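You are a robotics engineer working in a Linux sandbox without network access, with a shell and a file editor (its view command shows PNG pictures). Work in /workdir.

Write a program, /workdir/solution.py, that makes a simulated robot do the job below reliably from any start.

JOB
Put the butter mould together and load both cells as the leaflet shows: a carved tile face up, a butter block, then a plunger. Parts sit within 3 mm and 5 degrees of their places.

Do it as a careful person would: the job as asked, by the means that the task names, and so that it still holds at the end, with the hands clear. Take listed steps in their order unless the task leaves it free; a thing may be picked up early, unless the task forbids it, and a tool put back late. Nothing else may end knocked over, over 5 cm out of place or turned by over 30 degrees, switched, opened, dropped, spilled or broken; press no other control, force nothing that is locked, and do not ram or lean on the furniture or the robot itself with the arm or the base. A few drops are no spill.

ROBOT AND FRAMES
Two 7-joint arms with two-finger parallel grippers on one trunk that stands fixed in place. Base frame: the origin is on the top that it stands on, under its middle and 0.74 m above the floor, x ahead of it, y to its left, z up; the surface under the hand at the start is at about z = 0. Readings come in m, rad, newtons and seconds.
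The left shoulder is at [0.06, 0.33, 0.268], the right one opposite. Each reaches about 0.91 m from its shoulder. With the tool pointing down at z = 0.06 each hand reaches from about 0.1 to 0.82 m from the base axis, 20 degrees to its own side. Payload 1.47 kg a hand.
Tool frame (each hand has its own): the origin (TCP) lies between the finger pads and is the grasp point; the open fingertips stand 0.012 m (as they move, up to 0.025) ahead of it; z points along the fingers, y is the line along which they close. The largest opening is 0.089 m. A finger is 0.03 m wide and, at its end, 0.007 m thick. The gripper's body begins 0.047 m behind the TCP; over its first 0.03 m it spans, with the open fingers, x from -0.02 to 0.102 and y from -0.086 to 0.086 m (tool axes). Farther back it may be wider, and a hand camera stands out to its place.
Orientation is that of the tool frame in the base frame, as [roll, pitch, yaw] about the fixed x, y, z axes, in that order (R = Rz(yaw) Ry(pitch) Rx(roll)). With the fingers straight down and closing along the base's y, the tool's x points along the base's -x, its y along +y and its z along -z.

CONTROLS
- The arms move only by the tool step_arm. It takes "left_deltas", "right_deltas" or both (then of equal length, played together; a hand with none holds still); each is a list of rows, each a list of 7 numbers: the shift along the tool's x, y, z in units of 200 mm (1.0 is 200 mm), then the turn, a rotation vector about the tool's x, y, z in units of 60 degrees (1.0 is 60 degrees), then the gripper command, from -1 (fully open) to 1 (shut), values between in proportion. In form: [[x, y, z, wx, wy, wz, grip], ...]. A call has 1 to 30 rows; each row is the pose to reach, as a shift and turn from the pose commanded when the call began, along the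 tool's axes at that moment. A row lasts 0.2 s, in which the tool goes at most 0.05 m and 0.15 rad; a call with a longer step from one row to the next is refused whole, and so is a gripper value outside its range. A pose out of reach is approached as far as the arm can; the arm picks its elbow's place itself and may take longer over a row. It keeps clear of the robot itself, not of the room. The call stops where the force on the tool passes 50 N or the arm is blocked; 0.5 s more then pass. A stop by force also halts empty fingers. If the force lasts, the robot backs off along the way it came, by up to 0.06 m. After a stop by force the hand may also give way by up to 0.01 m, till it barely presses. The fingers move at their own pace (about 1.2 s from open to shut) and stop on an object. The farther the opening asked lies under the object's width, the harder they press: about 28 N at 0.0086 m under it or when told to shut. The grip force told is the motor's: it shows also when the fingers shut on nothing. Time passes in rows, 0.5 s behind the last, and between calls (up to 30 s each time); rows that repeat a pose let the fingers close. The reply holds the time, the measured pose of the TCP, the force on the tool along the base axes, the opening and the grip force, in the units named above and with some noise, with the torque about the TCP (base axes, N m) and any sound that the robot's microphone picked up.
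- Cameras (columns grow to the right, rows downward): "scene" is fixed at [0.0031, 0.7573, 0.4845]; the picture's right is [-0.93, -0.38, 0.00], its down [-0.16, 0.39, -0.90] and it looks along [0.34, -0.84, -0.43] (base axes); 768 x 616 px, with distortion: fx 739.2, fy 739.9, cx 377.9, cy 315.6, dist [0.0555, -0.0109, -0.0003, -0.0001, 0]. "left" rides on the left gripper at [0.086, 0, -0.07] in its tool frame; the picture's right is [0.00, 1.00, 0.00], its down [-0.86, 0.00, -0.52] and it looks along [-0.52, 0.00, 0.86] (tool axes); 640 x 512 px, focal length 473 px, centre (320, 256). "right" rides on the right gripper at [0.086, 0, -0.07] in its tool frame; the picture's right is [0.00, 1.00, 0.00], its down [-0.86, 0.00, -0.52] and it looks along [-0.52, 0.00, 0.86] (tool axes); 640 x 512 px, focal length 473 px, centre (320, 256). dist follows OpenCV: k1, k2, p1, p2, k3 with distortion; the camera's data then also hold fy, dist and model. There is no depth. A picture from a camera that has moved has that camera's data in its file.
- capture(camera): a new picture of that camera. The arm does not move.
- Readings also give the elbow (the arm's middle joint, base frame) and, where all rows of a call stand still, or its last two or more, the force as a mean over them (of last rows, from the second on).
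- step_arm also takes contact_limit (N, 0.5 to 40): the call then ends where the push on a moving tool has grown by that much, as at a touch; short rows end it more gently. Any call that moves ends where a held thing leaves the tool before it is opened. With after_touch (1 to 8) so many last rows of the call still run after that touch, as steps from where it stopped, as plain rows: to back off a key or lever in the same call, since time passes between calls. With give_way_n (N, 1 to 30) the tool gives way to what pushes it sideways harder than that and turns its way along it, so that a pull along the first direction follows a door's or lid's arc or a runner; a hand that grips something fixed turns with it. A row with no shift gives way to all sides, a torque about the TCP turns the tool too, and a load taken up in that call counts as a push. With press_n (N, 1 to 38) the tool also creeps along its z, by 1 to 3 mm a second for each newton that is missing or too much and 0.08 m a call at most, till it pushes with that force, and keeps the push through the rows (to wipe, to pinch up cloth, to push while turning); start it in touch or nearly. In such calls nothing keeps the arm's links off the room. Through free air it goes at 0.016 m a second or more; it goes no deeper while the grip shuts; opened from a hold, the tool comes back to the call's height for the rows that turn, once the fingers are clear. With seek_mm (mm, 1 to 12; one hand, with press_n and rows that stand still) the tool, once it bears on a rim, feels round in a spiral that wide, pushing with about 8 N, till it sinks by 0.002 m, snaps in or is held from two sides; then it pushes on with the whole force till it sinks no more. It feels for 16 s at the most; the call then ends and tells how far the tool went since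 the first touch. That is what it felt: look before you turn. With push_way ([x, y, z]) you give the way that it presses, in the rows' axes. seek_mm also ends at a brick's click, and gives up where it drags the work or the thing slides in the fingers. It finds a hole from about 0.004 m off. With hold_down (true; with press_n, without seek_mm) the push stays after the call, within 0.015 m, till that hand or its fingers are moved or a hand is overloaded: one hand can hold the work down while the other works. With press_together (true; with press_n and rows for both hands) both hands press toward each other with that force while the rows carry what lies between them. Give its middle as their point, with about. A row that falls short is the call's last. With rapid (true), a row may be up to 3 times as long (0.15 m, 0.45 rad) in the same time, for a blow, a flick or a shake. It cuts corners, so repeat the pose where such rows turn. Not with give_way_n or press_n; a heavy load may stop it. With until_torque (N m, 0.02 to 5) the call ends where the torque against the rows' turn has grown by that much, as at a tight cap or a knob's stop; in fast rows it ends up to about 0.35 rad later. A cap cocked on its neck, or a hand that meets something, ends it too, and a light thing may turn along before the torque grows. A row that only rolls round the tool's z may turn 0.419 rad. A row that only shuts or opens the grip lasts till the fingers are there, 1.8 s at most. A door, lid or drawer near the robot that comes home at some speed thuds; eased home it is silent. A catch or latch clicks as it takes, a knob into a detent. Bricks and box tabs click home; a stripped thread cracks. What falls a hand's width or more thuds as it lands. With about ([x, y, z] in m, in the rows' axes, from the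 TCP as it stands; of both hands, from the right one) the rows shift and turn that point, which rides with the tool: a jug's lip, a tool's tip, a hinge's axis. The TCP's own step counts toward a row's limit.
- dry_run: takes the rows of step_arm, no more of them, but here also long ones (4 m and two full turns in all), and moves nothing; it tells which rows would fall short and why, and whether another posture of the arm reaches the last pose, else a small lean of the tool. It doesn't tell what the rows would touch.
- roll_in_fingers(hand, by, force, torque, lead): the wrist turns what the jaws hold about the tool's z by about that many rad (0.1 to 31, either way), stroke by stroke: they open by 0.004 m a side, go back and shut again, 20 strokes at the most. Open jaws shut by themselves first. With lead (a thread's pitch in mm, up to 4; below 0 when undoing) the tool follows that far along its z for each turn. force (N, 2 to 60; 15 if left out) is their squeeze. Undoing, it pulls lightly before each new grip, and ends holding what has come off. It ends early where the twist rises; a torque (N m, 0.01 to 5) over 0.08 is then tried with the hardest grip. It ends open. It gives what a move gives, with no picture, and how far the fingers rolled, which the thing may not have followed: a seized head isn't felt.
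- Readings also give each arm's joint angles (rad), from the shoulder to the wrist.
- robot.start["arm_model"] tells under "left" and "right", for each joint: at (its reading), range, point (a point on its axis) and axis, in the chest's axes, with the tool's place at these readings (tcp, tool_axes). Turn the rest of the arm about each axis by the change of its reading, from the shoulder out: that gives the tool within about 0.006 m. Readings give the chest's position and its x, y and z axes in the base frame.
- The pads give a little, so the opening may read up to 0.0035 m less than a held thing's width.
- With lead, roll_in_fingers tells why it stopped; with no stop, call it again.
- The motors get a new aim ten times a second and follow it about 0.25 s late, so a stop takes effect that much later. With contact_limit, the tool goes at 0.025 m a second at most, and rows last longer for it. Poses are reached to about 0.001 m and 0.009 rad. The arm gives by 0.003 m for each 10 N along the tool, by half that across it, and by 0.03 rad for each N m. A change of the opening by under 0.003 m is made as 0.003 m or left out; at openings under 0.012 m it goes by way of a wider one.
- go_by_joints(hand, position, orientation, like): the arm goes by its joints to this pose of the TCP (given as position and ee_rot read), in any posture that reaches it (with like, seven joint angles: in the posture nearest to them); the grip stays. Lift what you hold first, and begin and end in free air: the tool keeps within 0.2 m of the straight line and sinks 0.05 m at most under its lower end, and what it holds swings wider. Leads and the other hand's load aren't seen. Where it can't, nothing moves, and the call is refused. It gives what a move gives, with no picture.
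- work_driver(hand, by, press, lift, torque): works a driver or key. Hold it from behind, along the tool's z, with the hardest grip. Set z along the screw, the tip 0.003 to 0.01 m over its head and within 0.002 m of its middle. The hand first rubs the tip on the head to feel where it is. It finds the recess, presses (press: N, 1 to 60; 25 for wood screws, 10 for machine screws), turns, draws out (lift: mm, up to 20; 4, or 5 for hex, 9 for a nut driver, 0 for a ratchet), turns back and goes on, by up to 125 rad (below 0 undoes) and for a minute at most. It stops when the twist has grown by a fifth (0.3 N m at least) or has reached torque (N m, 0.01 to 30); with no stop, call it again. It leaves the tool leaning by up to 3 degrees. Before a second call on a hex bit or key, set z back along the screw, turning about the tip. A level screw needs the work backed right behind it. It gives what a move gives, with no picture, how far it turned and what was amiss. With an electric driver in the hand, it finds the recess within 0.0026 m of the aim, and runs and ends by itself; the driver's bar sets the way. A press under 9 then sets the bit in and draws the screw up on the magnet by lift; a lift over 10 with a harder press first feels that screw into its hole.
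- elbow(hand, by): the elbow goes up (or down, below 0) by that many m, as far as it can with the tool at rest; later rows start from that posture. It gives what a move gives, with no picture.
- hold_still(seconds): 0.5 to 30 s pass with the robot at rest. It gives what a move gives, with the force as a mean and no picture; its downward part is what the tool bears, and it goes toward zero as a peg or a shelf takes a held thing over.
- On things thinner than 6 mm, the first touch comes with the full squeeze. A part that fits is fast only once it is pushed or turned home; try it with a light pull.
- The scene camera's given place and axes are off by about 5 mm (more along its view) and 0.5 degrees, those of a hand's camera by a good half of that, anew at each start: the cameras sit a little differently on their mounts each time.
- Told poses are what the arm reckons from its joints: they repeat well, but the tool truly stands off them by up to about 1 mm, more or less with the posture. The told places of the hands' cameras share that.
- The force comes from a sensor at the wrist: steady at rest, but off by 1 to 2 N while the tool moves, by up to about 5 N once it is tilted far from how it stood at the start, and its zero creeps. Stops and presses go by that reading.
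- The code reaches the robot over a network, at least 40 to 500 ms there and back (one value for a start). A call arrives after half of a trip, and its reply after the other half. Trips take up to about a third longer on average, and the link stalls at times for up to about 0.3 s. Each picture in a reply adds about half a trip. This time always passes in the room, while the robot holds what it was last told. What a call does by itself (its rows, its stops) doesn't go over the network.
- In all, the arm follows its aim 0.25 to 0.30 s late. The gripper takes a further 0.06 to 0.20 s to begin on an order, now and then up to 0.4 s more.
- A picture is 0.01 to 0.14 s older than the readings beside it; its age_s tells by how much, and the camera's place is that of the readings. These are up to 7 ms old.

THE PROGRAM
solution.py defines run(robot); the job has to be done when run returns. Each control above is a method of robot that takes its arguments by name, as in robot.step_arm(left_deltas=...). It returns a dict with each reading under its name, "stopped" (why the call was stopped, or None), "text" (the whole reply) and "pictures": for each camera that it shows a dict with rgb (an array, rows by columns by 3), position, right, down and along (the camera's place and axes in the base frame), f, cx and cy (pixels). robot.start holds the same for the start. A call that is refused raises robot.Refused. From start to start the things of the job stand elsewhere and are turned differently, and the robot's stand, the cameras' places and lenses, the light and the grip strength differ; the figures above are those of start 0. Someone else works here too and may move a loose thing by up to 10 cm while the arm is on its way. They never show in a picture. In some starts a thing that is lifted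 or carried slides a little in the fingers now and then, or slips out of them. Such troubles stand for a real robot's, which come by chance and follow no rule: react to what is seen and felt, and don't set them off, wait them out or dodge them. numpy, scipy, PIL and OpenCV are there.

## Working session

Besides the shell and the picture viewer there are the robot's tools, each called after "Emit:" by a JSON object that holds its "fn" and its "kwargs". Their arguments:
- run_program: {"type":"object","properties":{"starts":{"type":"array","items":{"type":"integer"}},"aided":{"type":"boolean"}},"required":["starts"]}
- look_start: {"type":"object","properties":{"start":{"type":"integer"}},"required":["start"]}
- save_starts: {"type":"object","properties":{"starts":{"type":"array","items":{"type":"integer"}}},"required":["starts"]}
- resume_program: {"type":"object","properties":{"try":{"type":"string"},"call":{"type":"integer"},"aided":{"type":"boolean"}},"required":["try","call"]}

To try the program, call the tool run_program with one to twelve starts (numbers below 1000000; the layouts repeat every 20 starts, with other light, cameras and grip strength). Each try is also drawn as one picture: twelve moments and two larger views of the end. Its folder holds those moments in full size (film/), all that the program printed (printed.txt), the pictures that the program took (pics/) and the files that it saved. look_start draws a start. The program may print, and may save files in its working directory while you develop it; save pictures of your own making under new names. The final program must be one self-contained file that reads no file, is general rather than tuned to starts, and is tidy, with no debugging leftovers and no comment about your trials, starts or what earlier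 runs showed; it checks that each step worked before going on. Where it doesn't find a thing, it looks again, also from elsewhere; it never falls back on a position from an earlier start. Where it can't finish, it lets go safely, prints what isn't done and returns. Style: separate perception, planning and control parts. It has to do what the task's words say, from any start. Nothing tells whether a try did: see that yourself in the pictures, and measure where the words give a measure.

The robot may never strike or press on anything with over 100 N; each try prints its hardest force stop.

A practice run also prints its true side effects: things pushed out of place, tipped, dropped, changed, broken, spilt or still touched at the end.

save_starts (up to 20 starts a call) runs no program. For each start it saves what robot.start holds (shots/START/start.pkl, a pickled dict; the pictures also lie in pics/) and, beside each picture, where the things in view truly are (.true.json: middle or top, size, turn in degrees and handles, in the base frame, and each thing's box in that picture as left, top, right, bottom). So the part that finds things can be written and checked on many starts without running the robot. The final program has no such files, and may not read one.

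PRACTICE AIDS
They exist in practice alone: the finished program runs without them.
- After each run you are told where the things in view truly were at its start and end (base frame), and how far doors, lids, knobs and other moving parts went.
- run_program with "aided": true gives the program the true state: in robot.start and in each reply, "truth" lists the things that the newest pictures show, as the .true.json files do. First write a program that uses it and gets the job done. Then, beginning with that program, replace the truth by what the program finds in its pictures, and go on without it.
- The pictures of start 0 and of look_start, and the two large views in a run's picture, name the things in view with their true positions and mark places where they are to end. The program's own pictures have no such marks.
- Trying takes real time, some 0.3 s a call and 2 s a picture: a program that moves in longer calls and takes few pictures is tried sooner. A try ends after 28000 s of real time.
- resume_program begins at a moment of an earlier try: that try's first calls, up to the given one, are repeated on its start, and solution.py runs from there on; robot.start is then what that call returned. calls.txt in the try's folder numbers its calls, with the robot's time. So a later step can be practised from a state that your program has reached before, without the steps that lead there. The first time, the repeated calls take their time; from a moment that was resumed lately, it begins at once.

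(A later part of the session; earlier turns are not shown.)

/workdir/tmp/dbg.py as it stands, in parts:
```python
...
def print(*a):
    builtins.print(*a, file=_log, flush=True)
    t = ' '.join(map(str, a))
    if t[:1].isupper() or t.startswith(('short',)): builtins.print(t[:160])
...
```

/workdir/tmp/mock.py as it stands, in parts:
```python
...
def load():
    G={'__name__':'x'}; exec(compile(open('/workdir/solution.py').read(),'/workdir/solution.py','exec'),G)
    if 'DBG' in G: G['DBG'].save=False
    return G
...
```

View /workdir/tmp/m2.png

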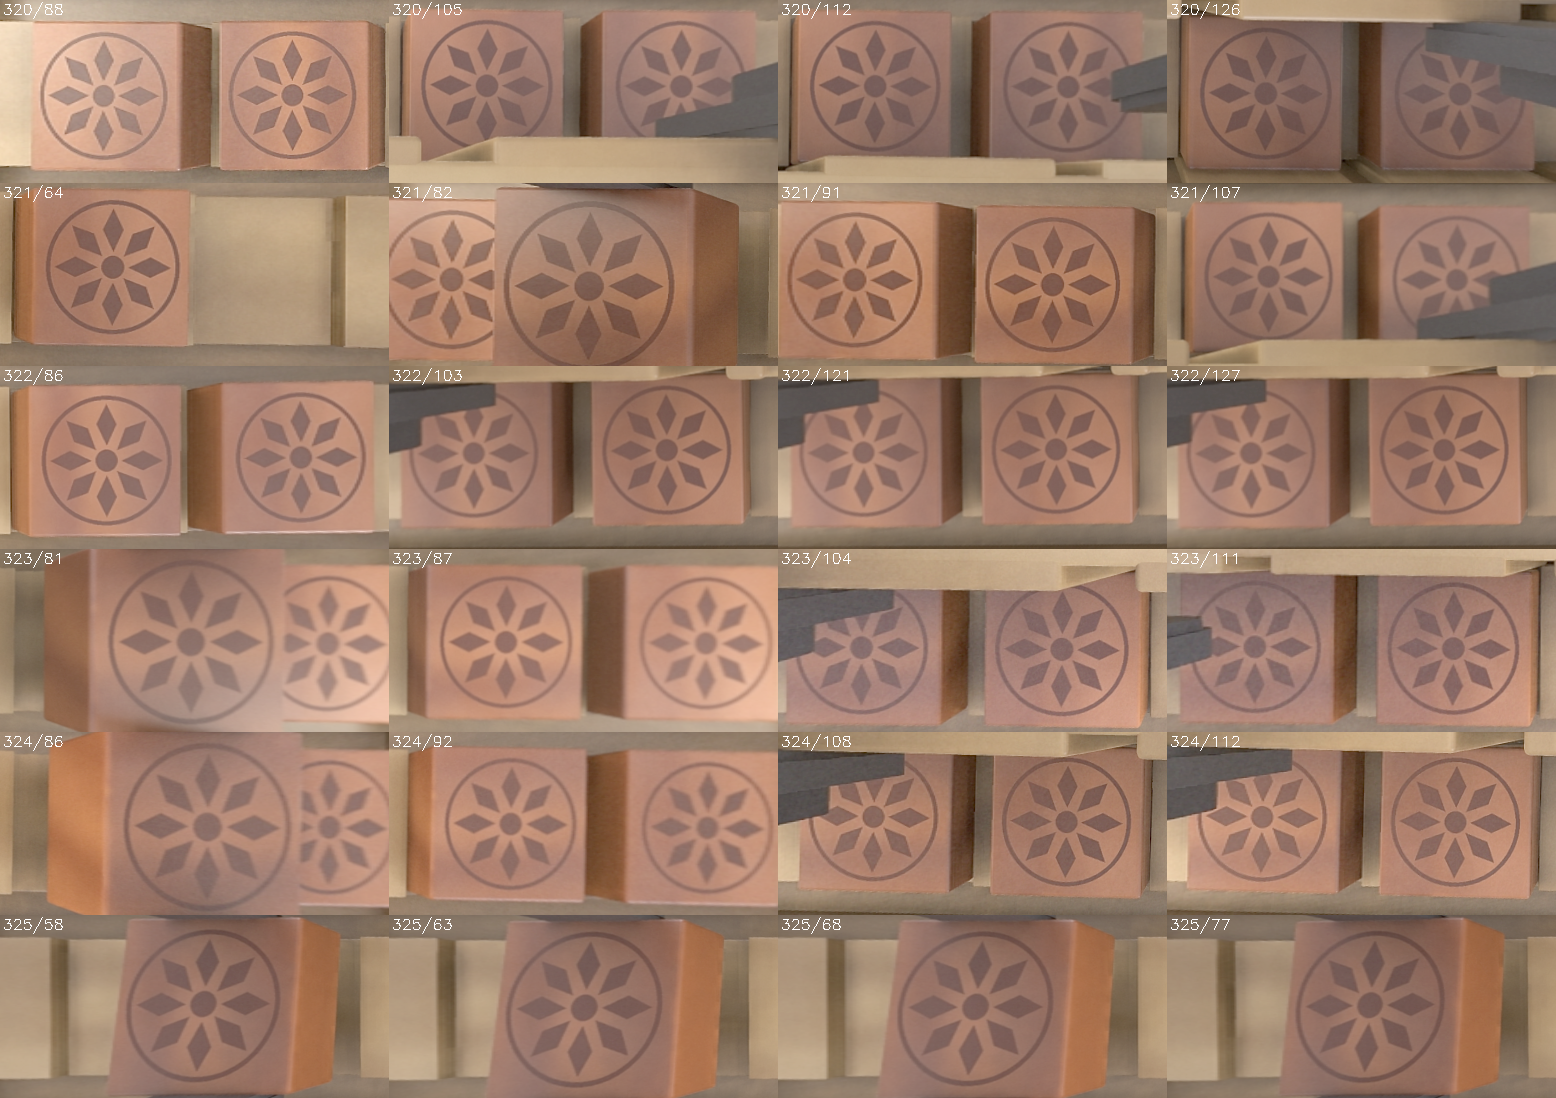

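View /workdir/tmp/m3.png

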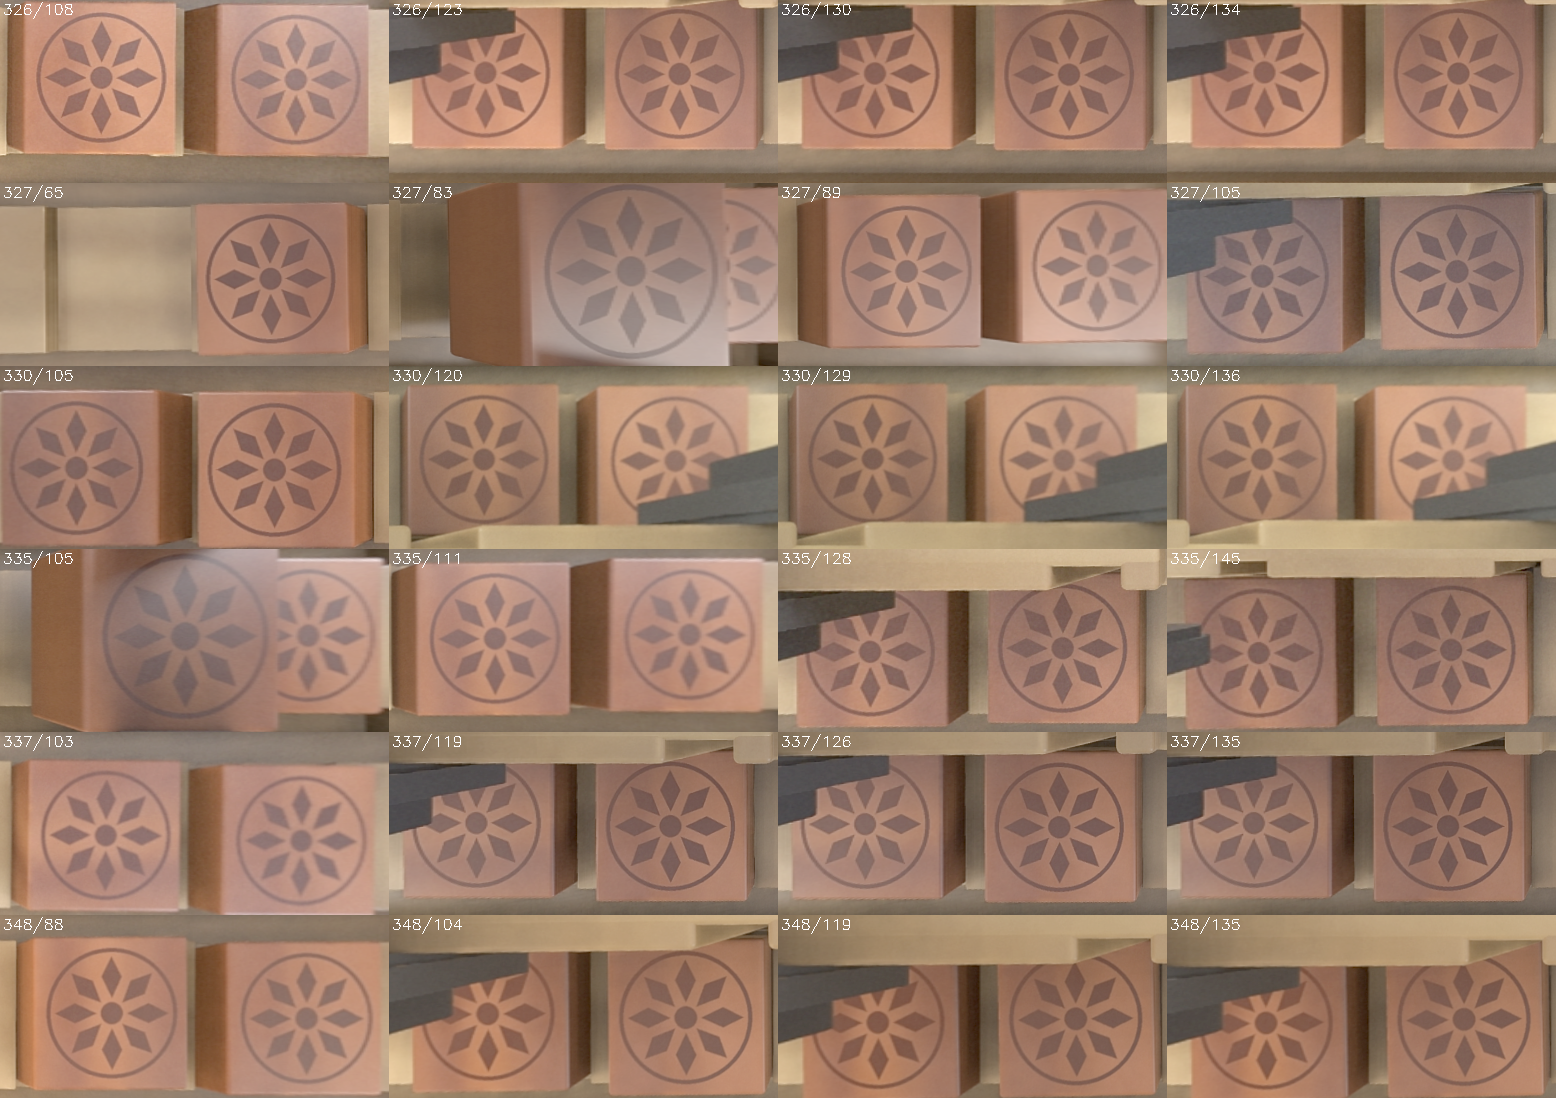

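```bash
cd /workdir && cat runs/037_start325/printed.txt; sed -n 50,125p runs/037_start325/calls.txt | cut -c1-220; ls runs/037_start325/pics | grep png | sed -n 14,42p | tr '\n' ' '; sed -n 1648,1833p solution.py
```

```text
The mould is put together and both cells are loaded.
50 108.9 s capture
51 110.8 s step_arm
52 113.0 s step_arm
53 114.4 s step_arm
54 114.6 s capture
55 116.5 s step_arm
56 117.4 s step_arm
57 118.6 s step_arm
58 121.3 s step_arm
59 138.7 s step_arm
60 140.0 s step_arm
61 140.2 s capture
62 142.1 s step_arm
63 144.4 s step_arm
64 161.8 s step_arm
65 163.1 s step_arm
66 163.3 s capture
67 165.2 s step_arm
68 167.4 s step_arm
69 184.8 s step_arm
70 186.2 s step_arm
71 186.4 s capture
72 188.3 s step_arm
73 189.3 s step_arm
74 190.4 s step_arm
75 192.0 s step_arm
76 209.6 s step_arm
77 211.0 s step_arm
78 212.1 s step_arm
79 212.4 s capture
80 214.3 s step_arm
81 216.8 s step_arm
82 234.1 s step_arm
83 236.3 s step_arm
84 238.9 s step_arm
85 239.1 s capture
86 240.4 s step_arm
87 241.6 s step_arm
88 245.4 s step_arm
89 248.4 s step_arm
90 248.6 s capture
91 249.9 s step_arm
92 252.1 s step_arm
93 252.3 s capture
94 254.2 s step_arm
95 255.8 s step_arm
96 256.0 s capture
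97 257.9 s step_arm
98 261.5 s step_arm
99 264.5 s step_arm
100 264.7 s capture
101 266.1 s step_arm
102 268.5 s step_arm
103 270.1 s step_arm
104 272.6 s step_arm
105 272.9 s capture
106 274.8 s step_arm
107 278.9 s step_arm
108 280.9 s step_arm
109 281.2 s capture
110 282.5 s step_arm
111 285.3 s step_arm
112 285.5 s capture
113 287.4 s step_arm
114 289.0 s step_arm
115 290.8 s step_arm
116 293.9 s step_arm
117 296.9 s step_arm
118 297.2 s capture
119 298.7 s step_arm
120 299.7 s step_arm
121 300.8 s step_arm
122 301.8 s step_arm
123 303.0 s step_arm
124 305.0 s step_arm
125 306.4 s step_arm
032_left.png 035_left.png 037_left.png 040_left.png 046_right.png 049_right.png 053_right.png 058_right.png 063_right.png 068_right.png 077_right.png 083_right.png 089_right.png 098_right.png 105_right.png 111_right.png 114_right.png 117_right.png 122_right.png 127_right.png 132_left.png 135_left.png 142_left.png 150_left.png 163_left.png 167_left.png 170_left.png 177_left.png 183_left.png     # Fitting

    def bring_over(self, place):
        """Carries the load to just above its place; gives the part's seat as seen from there."""
        load, scene = self.load, self.scene
        arm, shape = load.arm, load.shape
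        for _ in range(5):
            seat = min(seatings(shape, place, load.in_hand),
                       key=lambda pose: strain(arm, scene.base.pose @ pose @ inverse(load.in_hand)))
            goal = shift(z=HANDLING[shape].entry + 12) @ scene.base.pose @ seat @ inverse(load.in_hand)
            near = np.linalg.norm((inverse(goal) @ arm.pose)[:2, 3]) < 15
            arrived = arm.move(goal, 10) if near else self.fly(arm, goal)
            picture = self.look_at_load()
            if scene.track_base(picture, [load.thing]):
                if shape in (BOARD, YOKE):
                    scene.track_walls(picture, [load.thing])
                if arrived:
                    return seat_for(scene, shape, place) @ inverse(place) @ seat
            else:
                self.find_mould(arm)
        raise Trouble("the hand does not get over the mould")

    def lower_into(self, seat, search):
        """Lines the load up and lowers it by touch, feeling round for the slot if told to; tells whether it went in."""
        load = self.load
        arm, shape, handling = load.arm, load.shape, HANDLING[load.shape]
        goal = seat @ inverse(load.in_hand)
        foot = shape.body[shape.body[:, 2] < 0.1]

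        def misfit(tool):
            misses = apply(inverse(seat) @ tool @ load.in_hand, foot) - foot
            return (np.abs(misses[:, :2]) / (0.55 * handling.play)).max()

        def height():
            return (inverse(seat) @ load.thing.pose)[2, 3]

        def stops_before(level, step, limit):
            target = shift(z=max(level, handling.lowest - fingertip_height(goal, arm.opening))) @ goal
            return arm.aim[2, 3] - target[2, 3] > step and arm.feel(target, step, limit)

        arm.settle(shift(z=handling.entry + 3) @ goal, misfit)
        self.check_load()
        goal = shift(z=goal[2, 3] - arm.pose[2, 3]) @ arm.pose
        if not (stops_before(handling.entry - 4, 1, 3) or stops_before(4, 3, 5)):
            stops_before(-handling.press, 1, 4)
        if search and handling.home < height() < handling.entry + 2.5:
            arm.seek(5)
        self.check_load()
        return height() < handling.home

    def put(self, place):
        """Fits the load into its place and lets go of it; gives the part as it should now sit."""
        load = self.load
        handling = HANDLING[load.shape]
        for attempt, nudge in enumerate(NUDGES):
            seat = self.bring_over(place)
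            if attempt and self.scene.leaning_walls():
                break
            search = attempt > 1 and load.shape not in (BUTTER, PLUNGER)
            if self.lower_into(aim_for(load.shape, seat, load.in_hand, nudge), search):
                off_the_board = self.scene.base.pose[:3, 0] * 0.6 * np.sign(place[0, 3]) * (load.shape is YOKE)
                self.let_go(handling.width + 2 * handling.gaps[1], off_the_board)
                self.scene.seated.append(Thing(load.shape, seat, place))
                return self.scene.seated[-1]
            load.knocked = True
        raise Trouble("the %s does not go in" % load.shape.name, seat[:3, 3])

    def centre_butter(self, arm, thing):
        """The fingers cannot follow butter down its cell, so it lands askew; a light touch slides it to the middle."""
        for wrist in (110, 110, 150, 70, 110, 150):
            picture = self.view_mould(arm, thing.place, 320, wrist)
            seat = self.scene.base.pose @ thing.place
            pose = locate_butter(picture, seat)
            if pose is None:
                continue
            distance, angle = misplacement(BUTTER, pose, seat)
            if distance < 1.4 and angle < rad(3):
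                return
            hand = choose_touch(arm, Thing(BUTTER, pose), 16)
            arm.opening_asked = 16
            if self.fly(arm, shift(z=5) @ hand) and arm.feel(shift(z=-4) @ hand, 0.5, 1.5):
                arm.wipe(seat @ inverse(pose), 3)
            arm.back_off()
        self.doubts.append("A butter block may lie off the middle of its cell.")

    def straighten_walls(self, arm):
        """A wall that has been pushed can stay wedged at a lean; a pinch at its top stands it upright again."""
        for _ in range(4):
            if self.scene.leaning_walls():
                self.scene.track_walls(self.view_mould(arm, np.eye(4), 340))
            for wall in self.scene.leaning_walls():
                hand = choose_pinch(arm, self.scene.base.pose @ wall.place)
                arm.opening_asked = 38
                if self.fly(arm, shift(z=25) @ hand) and not arm.feel(hand, 3, 4):
                    arm.set_opening(12)
                    arm.set_opening(30)
                arm.back_off()

    def inspect(self, arm, thing):
        """Checks a part just let go of, from where the hand is and, in doubt, from both sides."""
        scene, astray = self.scene, []
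        for wrist in (None, 60, 200):
            picture = arm.picture() if wrist is None else self.view_mould(arm, thing.place, 340, wrist)
            if scene.track_base(picture) and thing.shape is BOARD:
                scene.track_walls(picture)
            pose = scene.fit_seated(picture, thing)
            if pose is not None and is_placed(thing.shape, pose, scene.base.pose @ thing.place):
                return
            astray += [] if pose is None else [pose]
        scene.seated.remove(thing)
        if len(astray) < 2:
            raise Trouble("the %s does not show in its place" % thing.shape.name, thing.centre)
        scene.loose.append(Thing(thing.shape, astray[0]))
        raise Trouble("the %s does not sit in its place" % thing.shape.name)

    def fit_next(self, shape):
        """Fits one more part of a shape, or gets things back in order after a trouble."""
        self.straighten_walls(self.working)
        thing = self.find_part(shape)
        if thing is None:
            return
        place = self.scene.free_places(shape)[0]
        try:
            self.pick(thing, self.scene.base.pose @ place)
            thing = self.put(place)
            if shape is not BUTTER:
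                self.inspect(self.working, thing)
        except Trouble as trouble:
            print("Trying again:", trouble)
            if self.load:
                self.put_back()
            if trouble.spot is None:
                self.find_mould(self.working)
            else:
                self.look_round(shape, trouble.spot)

    def measure_frame(self):
        for wrist in (110, 170, 60):
            if self.scene.measure_frame(self.view_mould(self.working, np.eye(4), 370, wrist)):
                return

    def check_all(self):
        """Looks at the finished mould from above; a part in doubt is looked at again from other sides."""
        unsure = self.scene.seated
        for wrist in (110, 170, 60):
            poses = self.scene.measure_mould(self.view_mould(self.working, np.eye(4), 370, wrist))
            unsure = [thing for thing, pose in poses.items()
                      if thing in unsure and (pose is None or not is_placed(thing.shape, pose, thing.place))]
            if not unsure:
                return
        self.doubts += ["A %s may be out of its place." % thing.shape.name for thing in unsure]

    def fit_all(self, shape):
        for _ in range(len(LEAFLET[shape]) + 7):
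            if self.scene.free_places(shape):
                self.fit_next(shape)
        if self.scene.free_places(shape):
            raise Trouble("the %s could not be fitted" % shape.name)

    def assemble(self):
        self.survey()
        for shape in (TILE, WALL, BOARD, YOKE, BUTTER):
            self.fit_all(shape)
        self.measure_frame()
        for butter in [thing for thing in self.scene.seated if thing.shape is BUTTER]:
            self.centre_butter(self.working, butter)
        self.fit_all(PLUNGER)
        self.check_all()

    def withdraw(self):
        if self.load:
            self.put_back()
        if self.working:
            self.park(self.working)


def run(robot):
    job = Job(robot)
    try:
        job.assemble()
        print(" ".join(job.doubts) or "The mould is put together and both cells are loaded.")
    except Trouble as trouble:
        missing = ["%d x %s" % (count, shape.name) for shape, count in job.scene.unseated().items() if count]
        print("Not done: %s. Not fitted: %s." % (trouble, ", ".join(missing)))
    finally:
        job.withdraw()
```

```bash
cd /workdir && python3 - <<'E'
import glob,os,cv2,numpy as np
from PIL import Image
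F=[f for f in sorted(glob.glob('runs/037_start325/pics/*.png')) if 50<=int(os.path.basename(f)[:3])<=135][:16]
I=[cv2.putText(cv2.resize(np.array(Image.open(f).convert('RGB')),(440,352),interpolation=cv2.INTER_AREA),os.path.basename(f)[:-4],(4,20),0,.7,(255,255,255),2) for f in F]
I+=[I[0]*0]*(-len(I)%4)
Image.fromarray(np.vstack([np.hstack(I[i:i+4]) for i in range(0,len(I),4)])).save('tmp/m2.png')
E
```

```text
(no output)
```

View /workdir/tmp/m2.png

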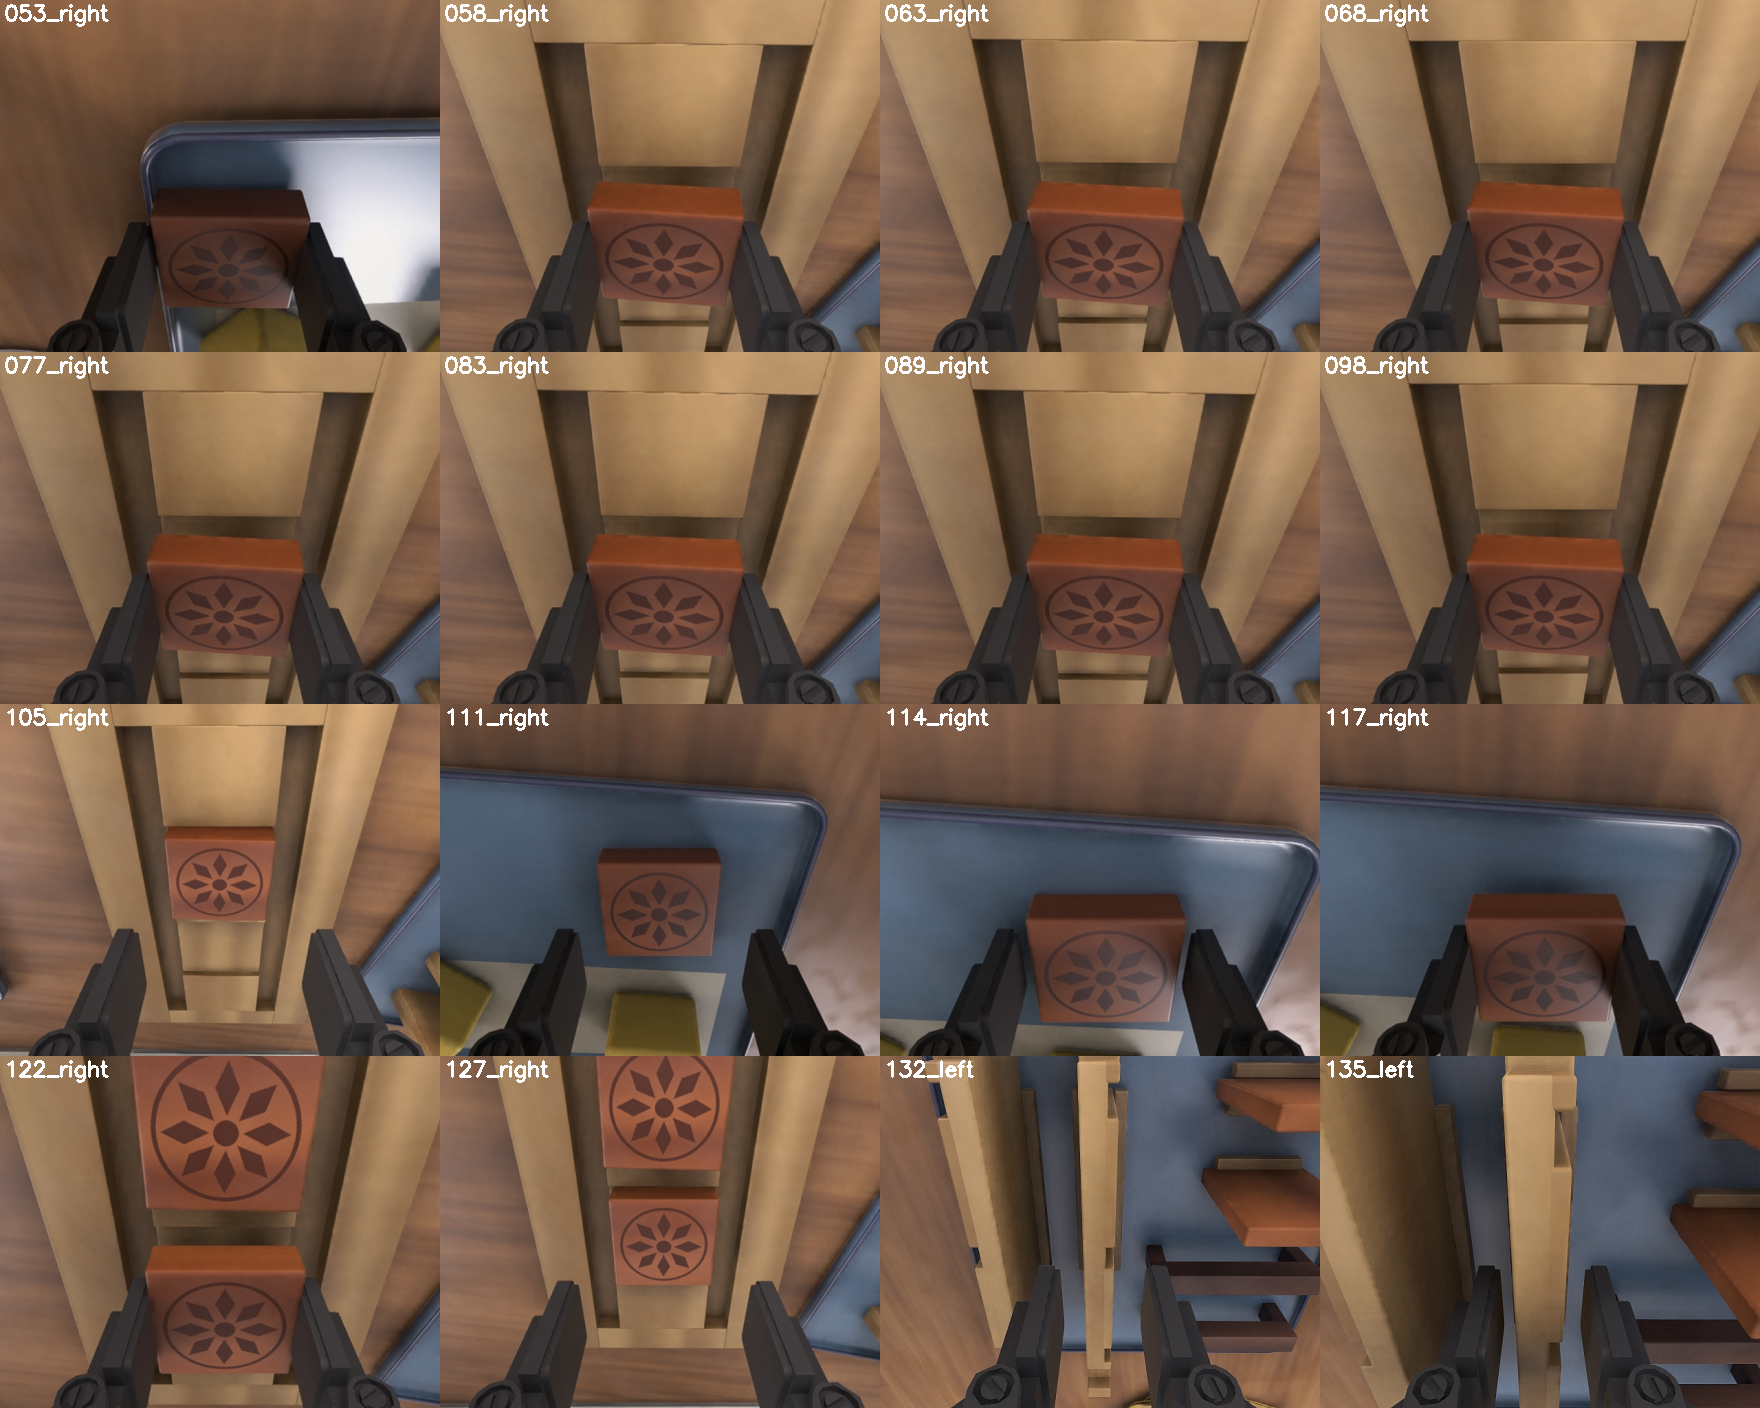

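```bash
cd /workdir && sed -n 1,17p solution.py; sed -n 186,198p solution.py; ls -t tmp/*.png | head -100 | tr '\n' ' '; ls tmp | grep -i leaf; ls pics data | head -30
```

```text
"""Assembles the butter mould in the leaflet's order and loads both of its cells.

Sections: geometry, the kit, perception, planning, control, the job.
Lengths are in mm, angles in rad, poses are 4 x 4 matrices in the base frame.
"""
import functools
import itertools

import cv2
import numpy as np
from scipy import ndimage, optimize
from scipy.spatial.transform import Rotation

rad = np.radians
UP = np.array([0.0, 0.0, 1.0])


PLUNGER = Shape("plunger", [box(26, 26, (0, 12))], np.pi / 2, (0.22, 0.28), rounding=1.7,
                knob=[box(9, 9, (12, 35)), box(14, 14, (35, 52))])
TRAY_FLOOR, TRAY_RAILS = 4.0, 13.0

# The leaflet's steps in order: each kind of part with its places in the frame of the base.
LEAFLET = {TILE: [shift(x, 0, 26) for x in (-33, 33)],
           WALL: [shift(0, -35, 20), shift(0, 35, 20) @ turn(z=np.pi)],
           BOARD: [shift(x, 0, 30) @ turn(z=np.pi / 2) for x in (0, -66, 66)],
           YOKE: [shift(x, 0, 68) @ turn(z=np.pi / 2) for x in (-87.1, 87.1)],
           BUTTER: [shift(x, 0, 42) for x in (-33, 33)],
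           PLUNGER: [shift(x, 0, 82) for x in (-33, 33)]}


tmp/m2.png tmp/m3.png tmp/m1.png tmp/e5.png tmp/e4.png tmp/e3.png tmp/e2.png tmp/e1.png tmp/e0.png tmp/e7.png tmp/e6.png tmp/e19.png tmp/e18.png tmp/e17.png tmp/e16.png tmp/e15.png tmp/e14.png tmp/e13.png tmp/e12.png tmp/e11.png tmp/e10.png tmp/e9.png tmp/e8.png data:
v_base_left_00.pkl
v_base_left_01.pkl
v_base_left_02.pkl
v_base_left_03.pkl
v_base_left_04.pkl
v_base_left_05.pkl
v_base_left_06.pkl
v_base_left_07.pkl
v_base_left_08.pkl
v_base_left_09.pkl
v_base_left_10.pkl
v_finger_right_11.pkl
v_finger_right_12.pkl
v_finger_right_13.pkl
v_finger_right_14.pkl
v_finger_right_15.pkl
v_finger_right_16.pkl
v_print_right_00.pkl
v_print_right_01.pkl
v_print_right_02.pkl
v_print_right_03.pkl
v_print_right_04.pkl
v_print_right_05.pkl
v_print_right_06.pkl
v_print_right_07.pkl
v_print_right_08.pkl
v_print_right_09.pkl
v_print_right_10.pkl
v_wall_left_11.pkl
```

View /workdir/runs/037_start325/film.png

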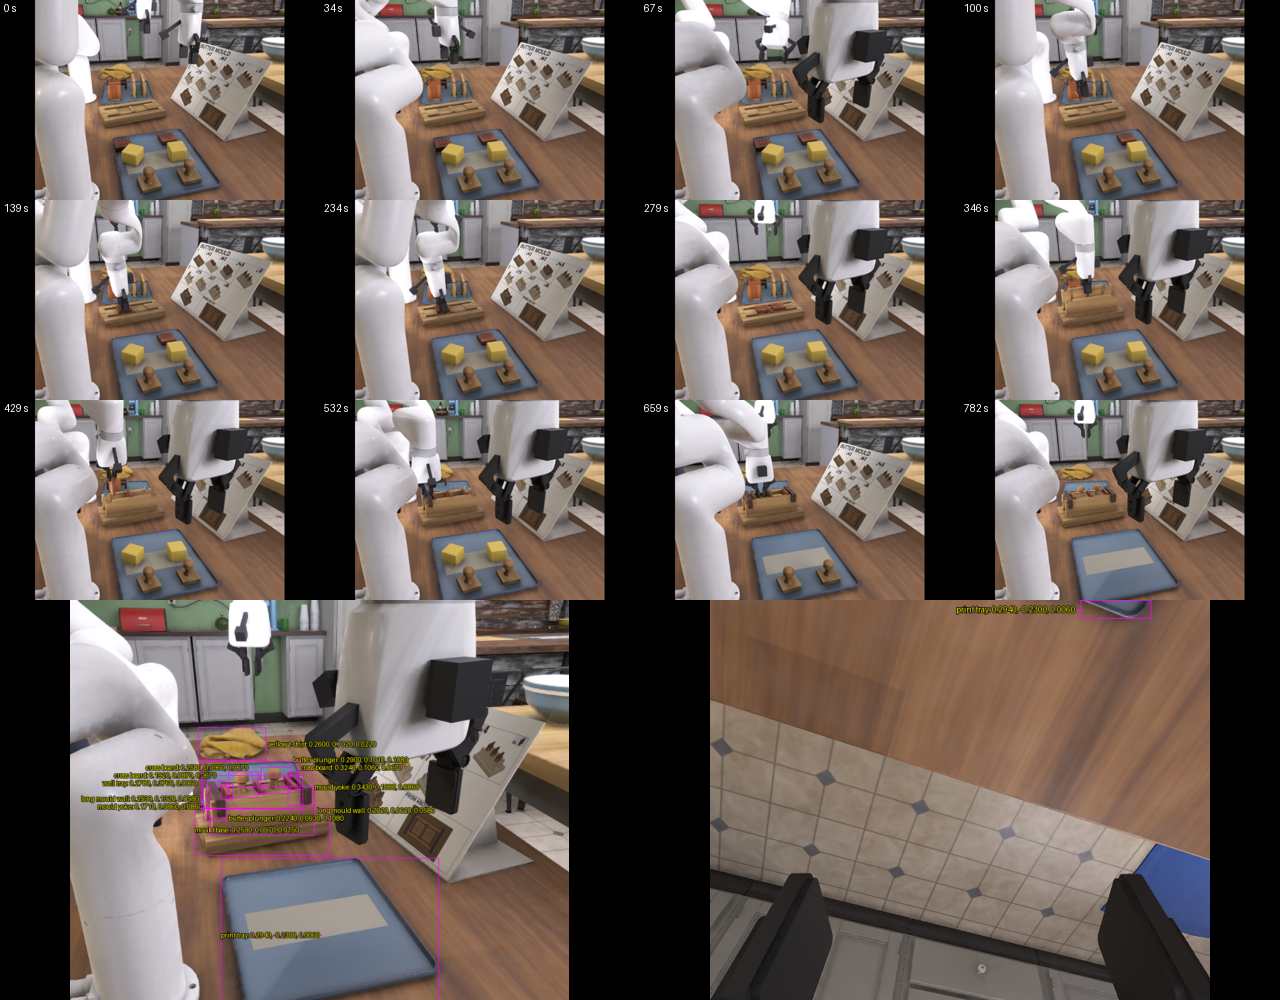

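```bash
cd /workdir && ls runs | head -12; for d in $(ls runs | head -4); do echo $d; ls runs/$d runs/$d/pics | grep -v json | tr '\n' ' '; echo; done; python3 - <<'E'
import glob,json
for f in sorted(glob.glob('/workdir/runs/00[0-3]*/pics/*_[lr]*.json')):
    if 'true' in f: continue
    d=json.load(open(f))
    if d['along'][2]>-.75 and d['along'][0]>0.3: print(f,[round(x,2) for x in d['position']],[round(x,2) for x in d['along']])
E
```

```text
002_start12
003_start0
004_start0
005_start0
006_start0
007_start25
007_start36
008_start14
008_start15
008_start17
008_start19
008_start31
002_start12
runs/002_start12: pics  runs/002_start12/pics: 000_left.png 000_right.png 000_scene.png 
003_start0
runs/003_start0: calls.txt film film.png pics printed.txt solution.py  runs/003_start0/pics: 000_left.png 000_right.png 000_scene.png 004_right.png 006_right.png 008_right.png 012_right.png 014_right.png 017_right.png 019_right.png 021_right.png 024_right.png 026_right.png 032_right.png 035_right.png 037_right.png 040_left.png 042_left.png 045_left.png 051_left.png 
004_start0
runs/004_start0: calls.txt film film.png pics printed.txt solution.py v_base_left_00.pkl v_base_left_01.pkl v_base_left_02.pkl v_base_left_03.pkl v_base_left_04.pkl v_base_left_05.pkl v_base_left_06.pkl v_base_left_07.pkl v_base_left_08.pkl v_base_left_09.pkl v_base_left_10.pkl v_finger_right_11.pkl v_finger_right_12.pkl v_finger_right_13.pkl v_finger_right_14.pkl v_finger_right_15.pkl v_finger_right_16.pkl v_print_right_00.pkl v_print_right_01.pkl v_print_right_02.pkl v_print_right_03.pkl v_print_right_04.pkl v_print_right_05.pkl v_print_right_06.pkl v_print_right_07.pkl v_print_right_08.pkl v_print_right_09.pkl v_print_right_10.pkl v_wall_left_11.pkl v_wall_left_12.pkl v_wall_left_13.pkl v_wall_left_14.pkl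 v_wall_left_15.pkl v_wall_left_16.pkl v_wall_left_17.pkl v_wall_left_18.pkl v_wall_left_19.pkl v_wall_left_20.pkl  runs/004_start0/pics: 000_left.png 000_right.png 000_scene.png 057_left.png 060_left.png 064_left.png 068_left.png 071_left.png 075_left.png 079_left.png 082_left.png 086_left.png 092_left.png 096_left.png 101_left.png 104_left.png 108_left.png 111_left.png 115_left.png 118_left.png 122_left.png 126_left.png 129_left.png 133_left.png 136_right.png 140_right.png 143_right.png 146_right.png 150_right.png 153_right.png 157_right.png 160_right.png 163_right.png 167_right.png 170_right.png 175_right.png 178_right.png 182_right.png 185_right.png 188_right.png 192_right.png 
005_start0
runs/005_start0: calls.txt film film.png pics printed.txt solution.py  runs/005_start0/pics: 000_left.png 000_right.png 000_scene.png 
/workdir/runs/003_start0/pics/004_right.json [0.35, -0.08, 0.36] [0.82, 0.0, -0.57]
/workdir/runs/003_start0/pics/006_right.json [0.53, -0.19, 0.33] [0.82, -0.0, -0.57]
/workdir/runs/003_start0/pics/008_right.json [0.53, -0.08, 0.32] [0.82, -0.0, -0.57]
/workdir/runs/003_start0/pics/012_right.json [0.53, 0.02, 0.32] [0.82, -0.0, -0.57]
/workdir/runs/003_start0/pics/014_right.json [0.48, 0.02, 0.24] [0.82, 0.0, -0.57]
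/workdir/runs/003_start0/pics/017_right.json [0.48, -0.08, 0.24] [0.82, 0.0, -0.58]
/workdir/runs/003_start0/pics/019_right.json [0.45, -0.18, 0.2] [0.77, -0.0, -0.64]
/workdir/runs/003_start0/pics/021_right.json [0.45, 0.0, 0.2] [0.77, -0.0, -0.64]
/workdir/runs/003_start0/pics/037_right.json [0.19, -0.42, 0.17] [0.77, 0.0, -0.64]
/workdir/runs/003_start0/pics/042_left.json [0.19, 0.17, 0.2] [0.71, 0.28, -0.64]
```

```bash
cd /workdir && python3 - <<'E'
import numpy as np
from PIL import Image
I=[np.array(Image.open(f'runs/003_start0/pics/{n}_right.png').convert('RGB')) for n in ('004','006','008','012','014','017')]
Image.fromarray(np.vstack([np.hstack(I[:3]),np.hstack(I[3:])])).save('tmp/m2.png')
E
```

```text
(no output)
```

View /workdir/tmp/m2.png

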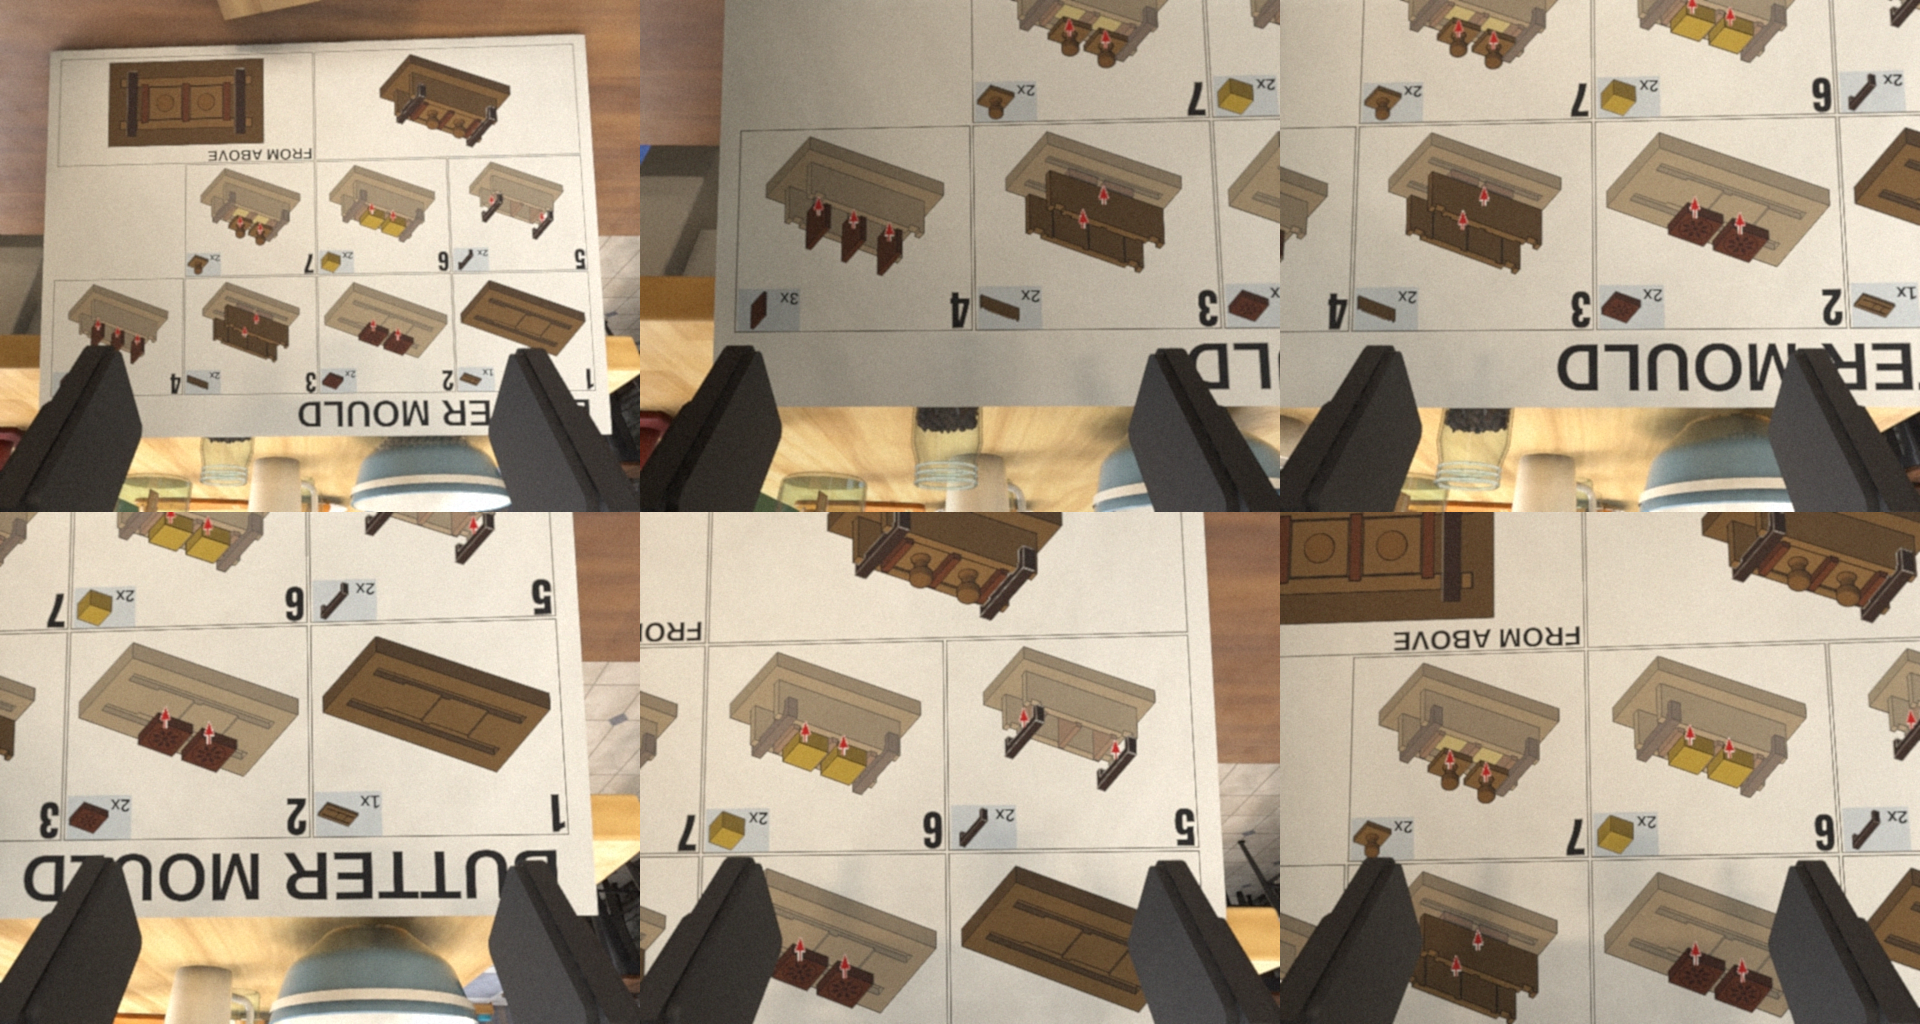

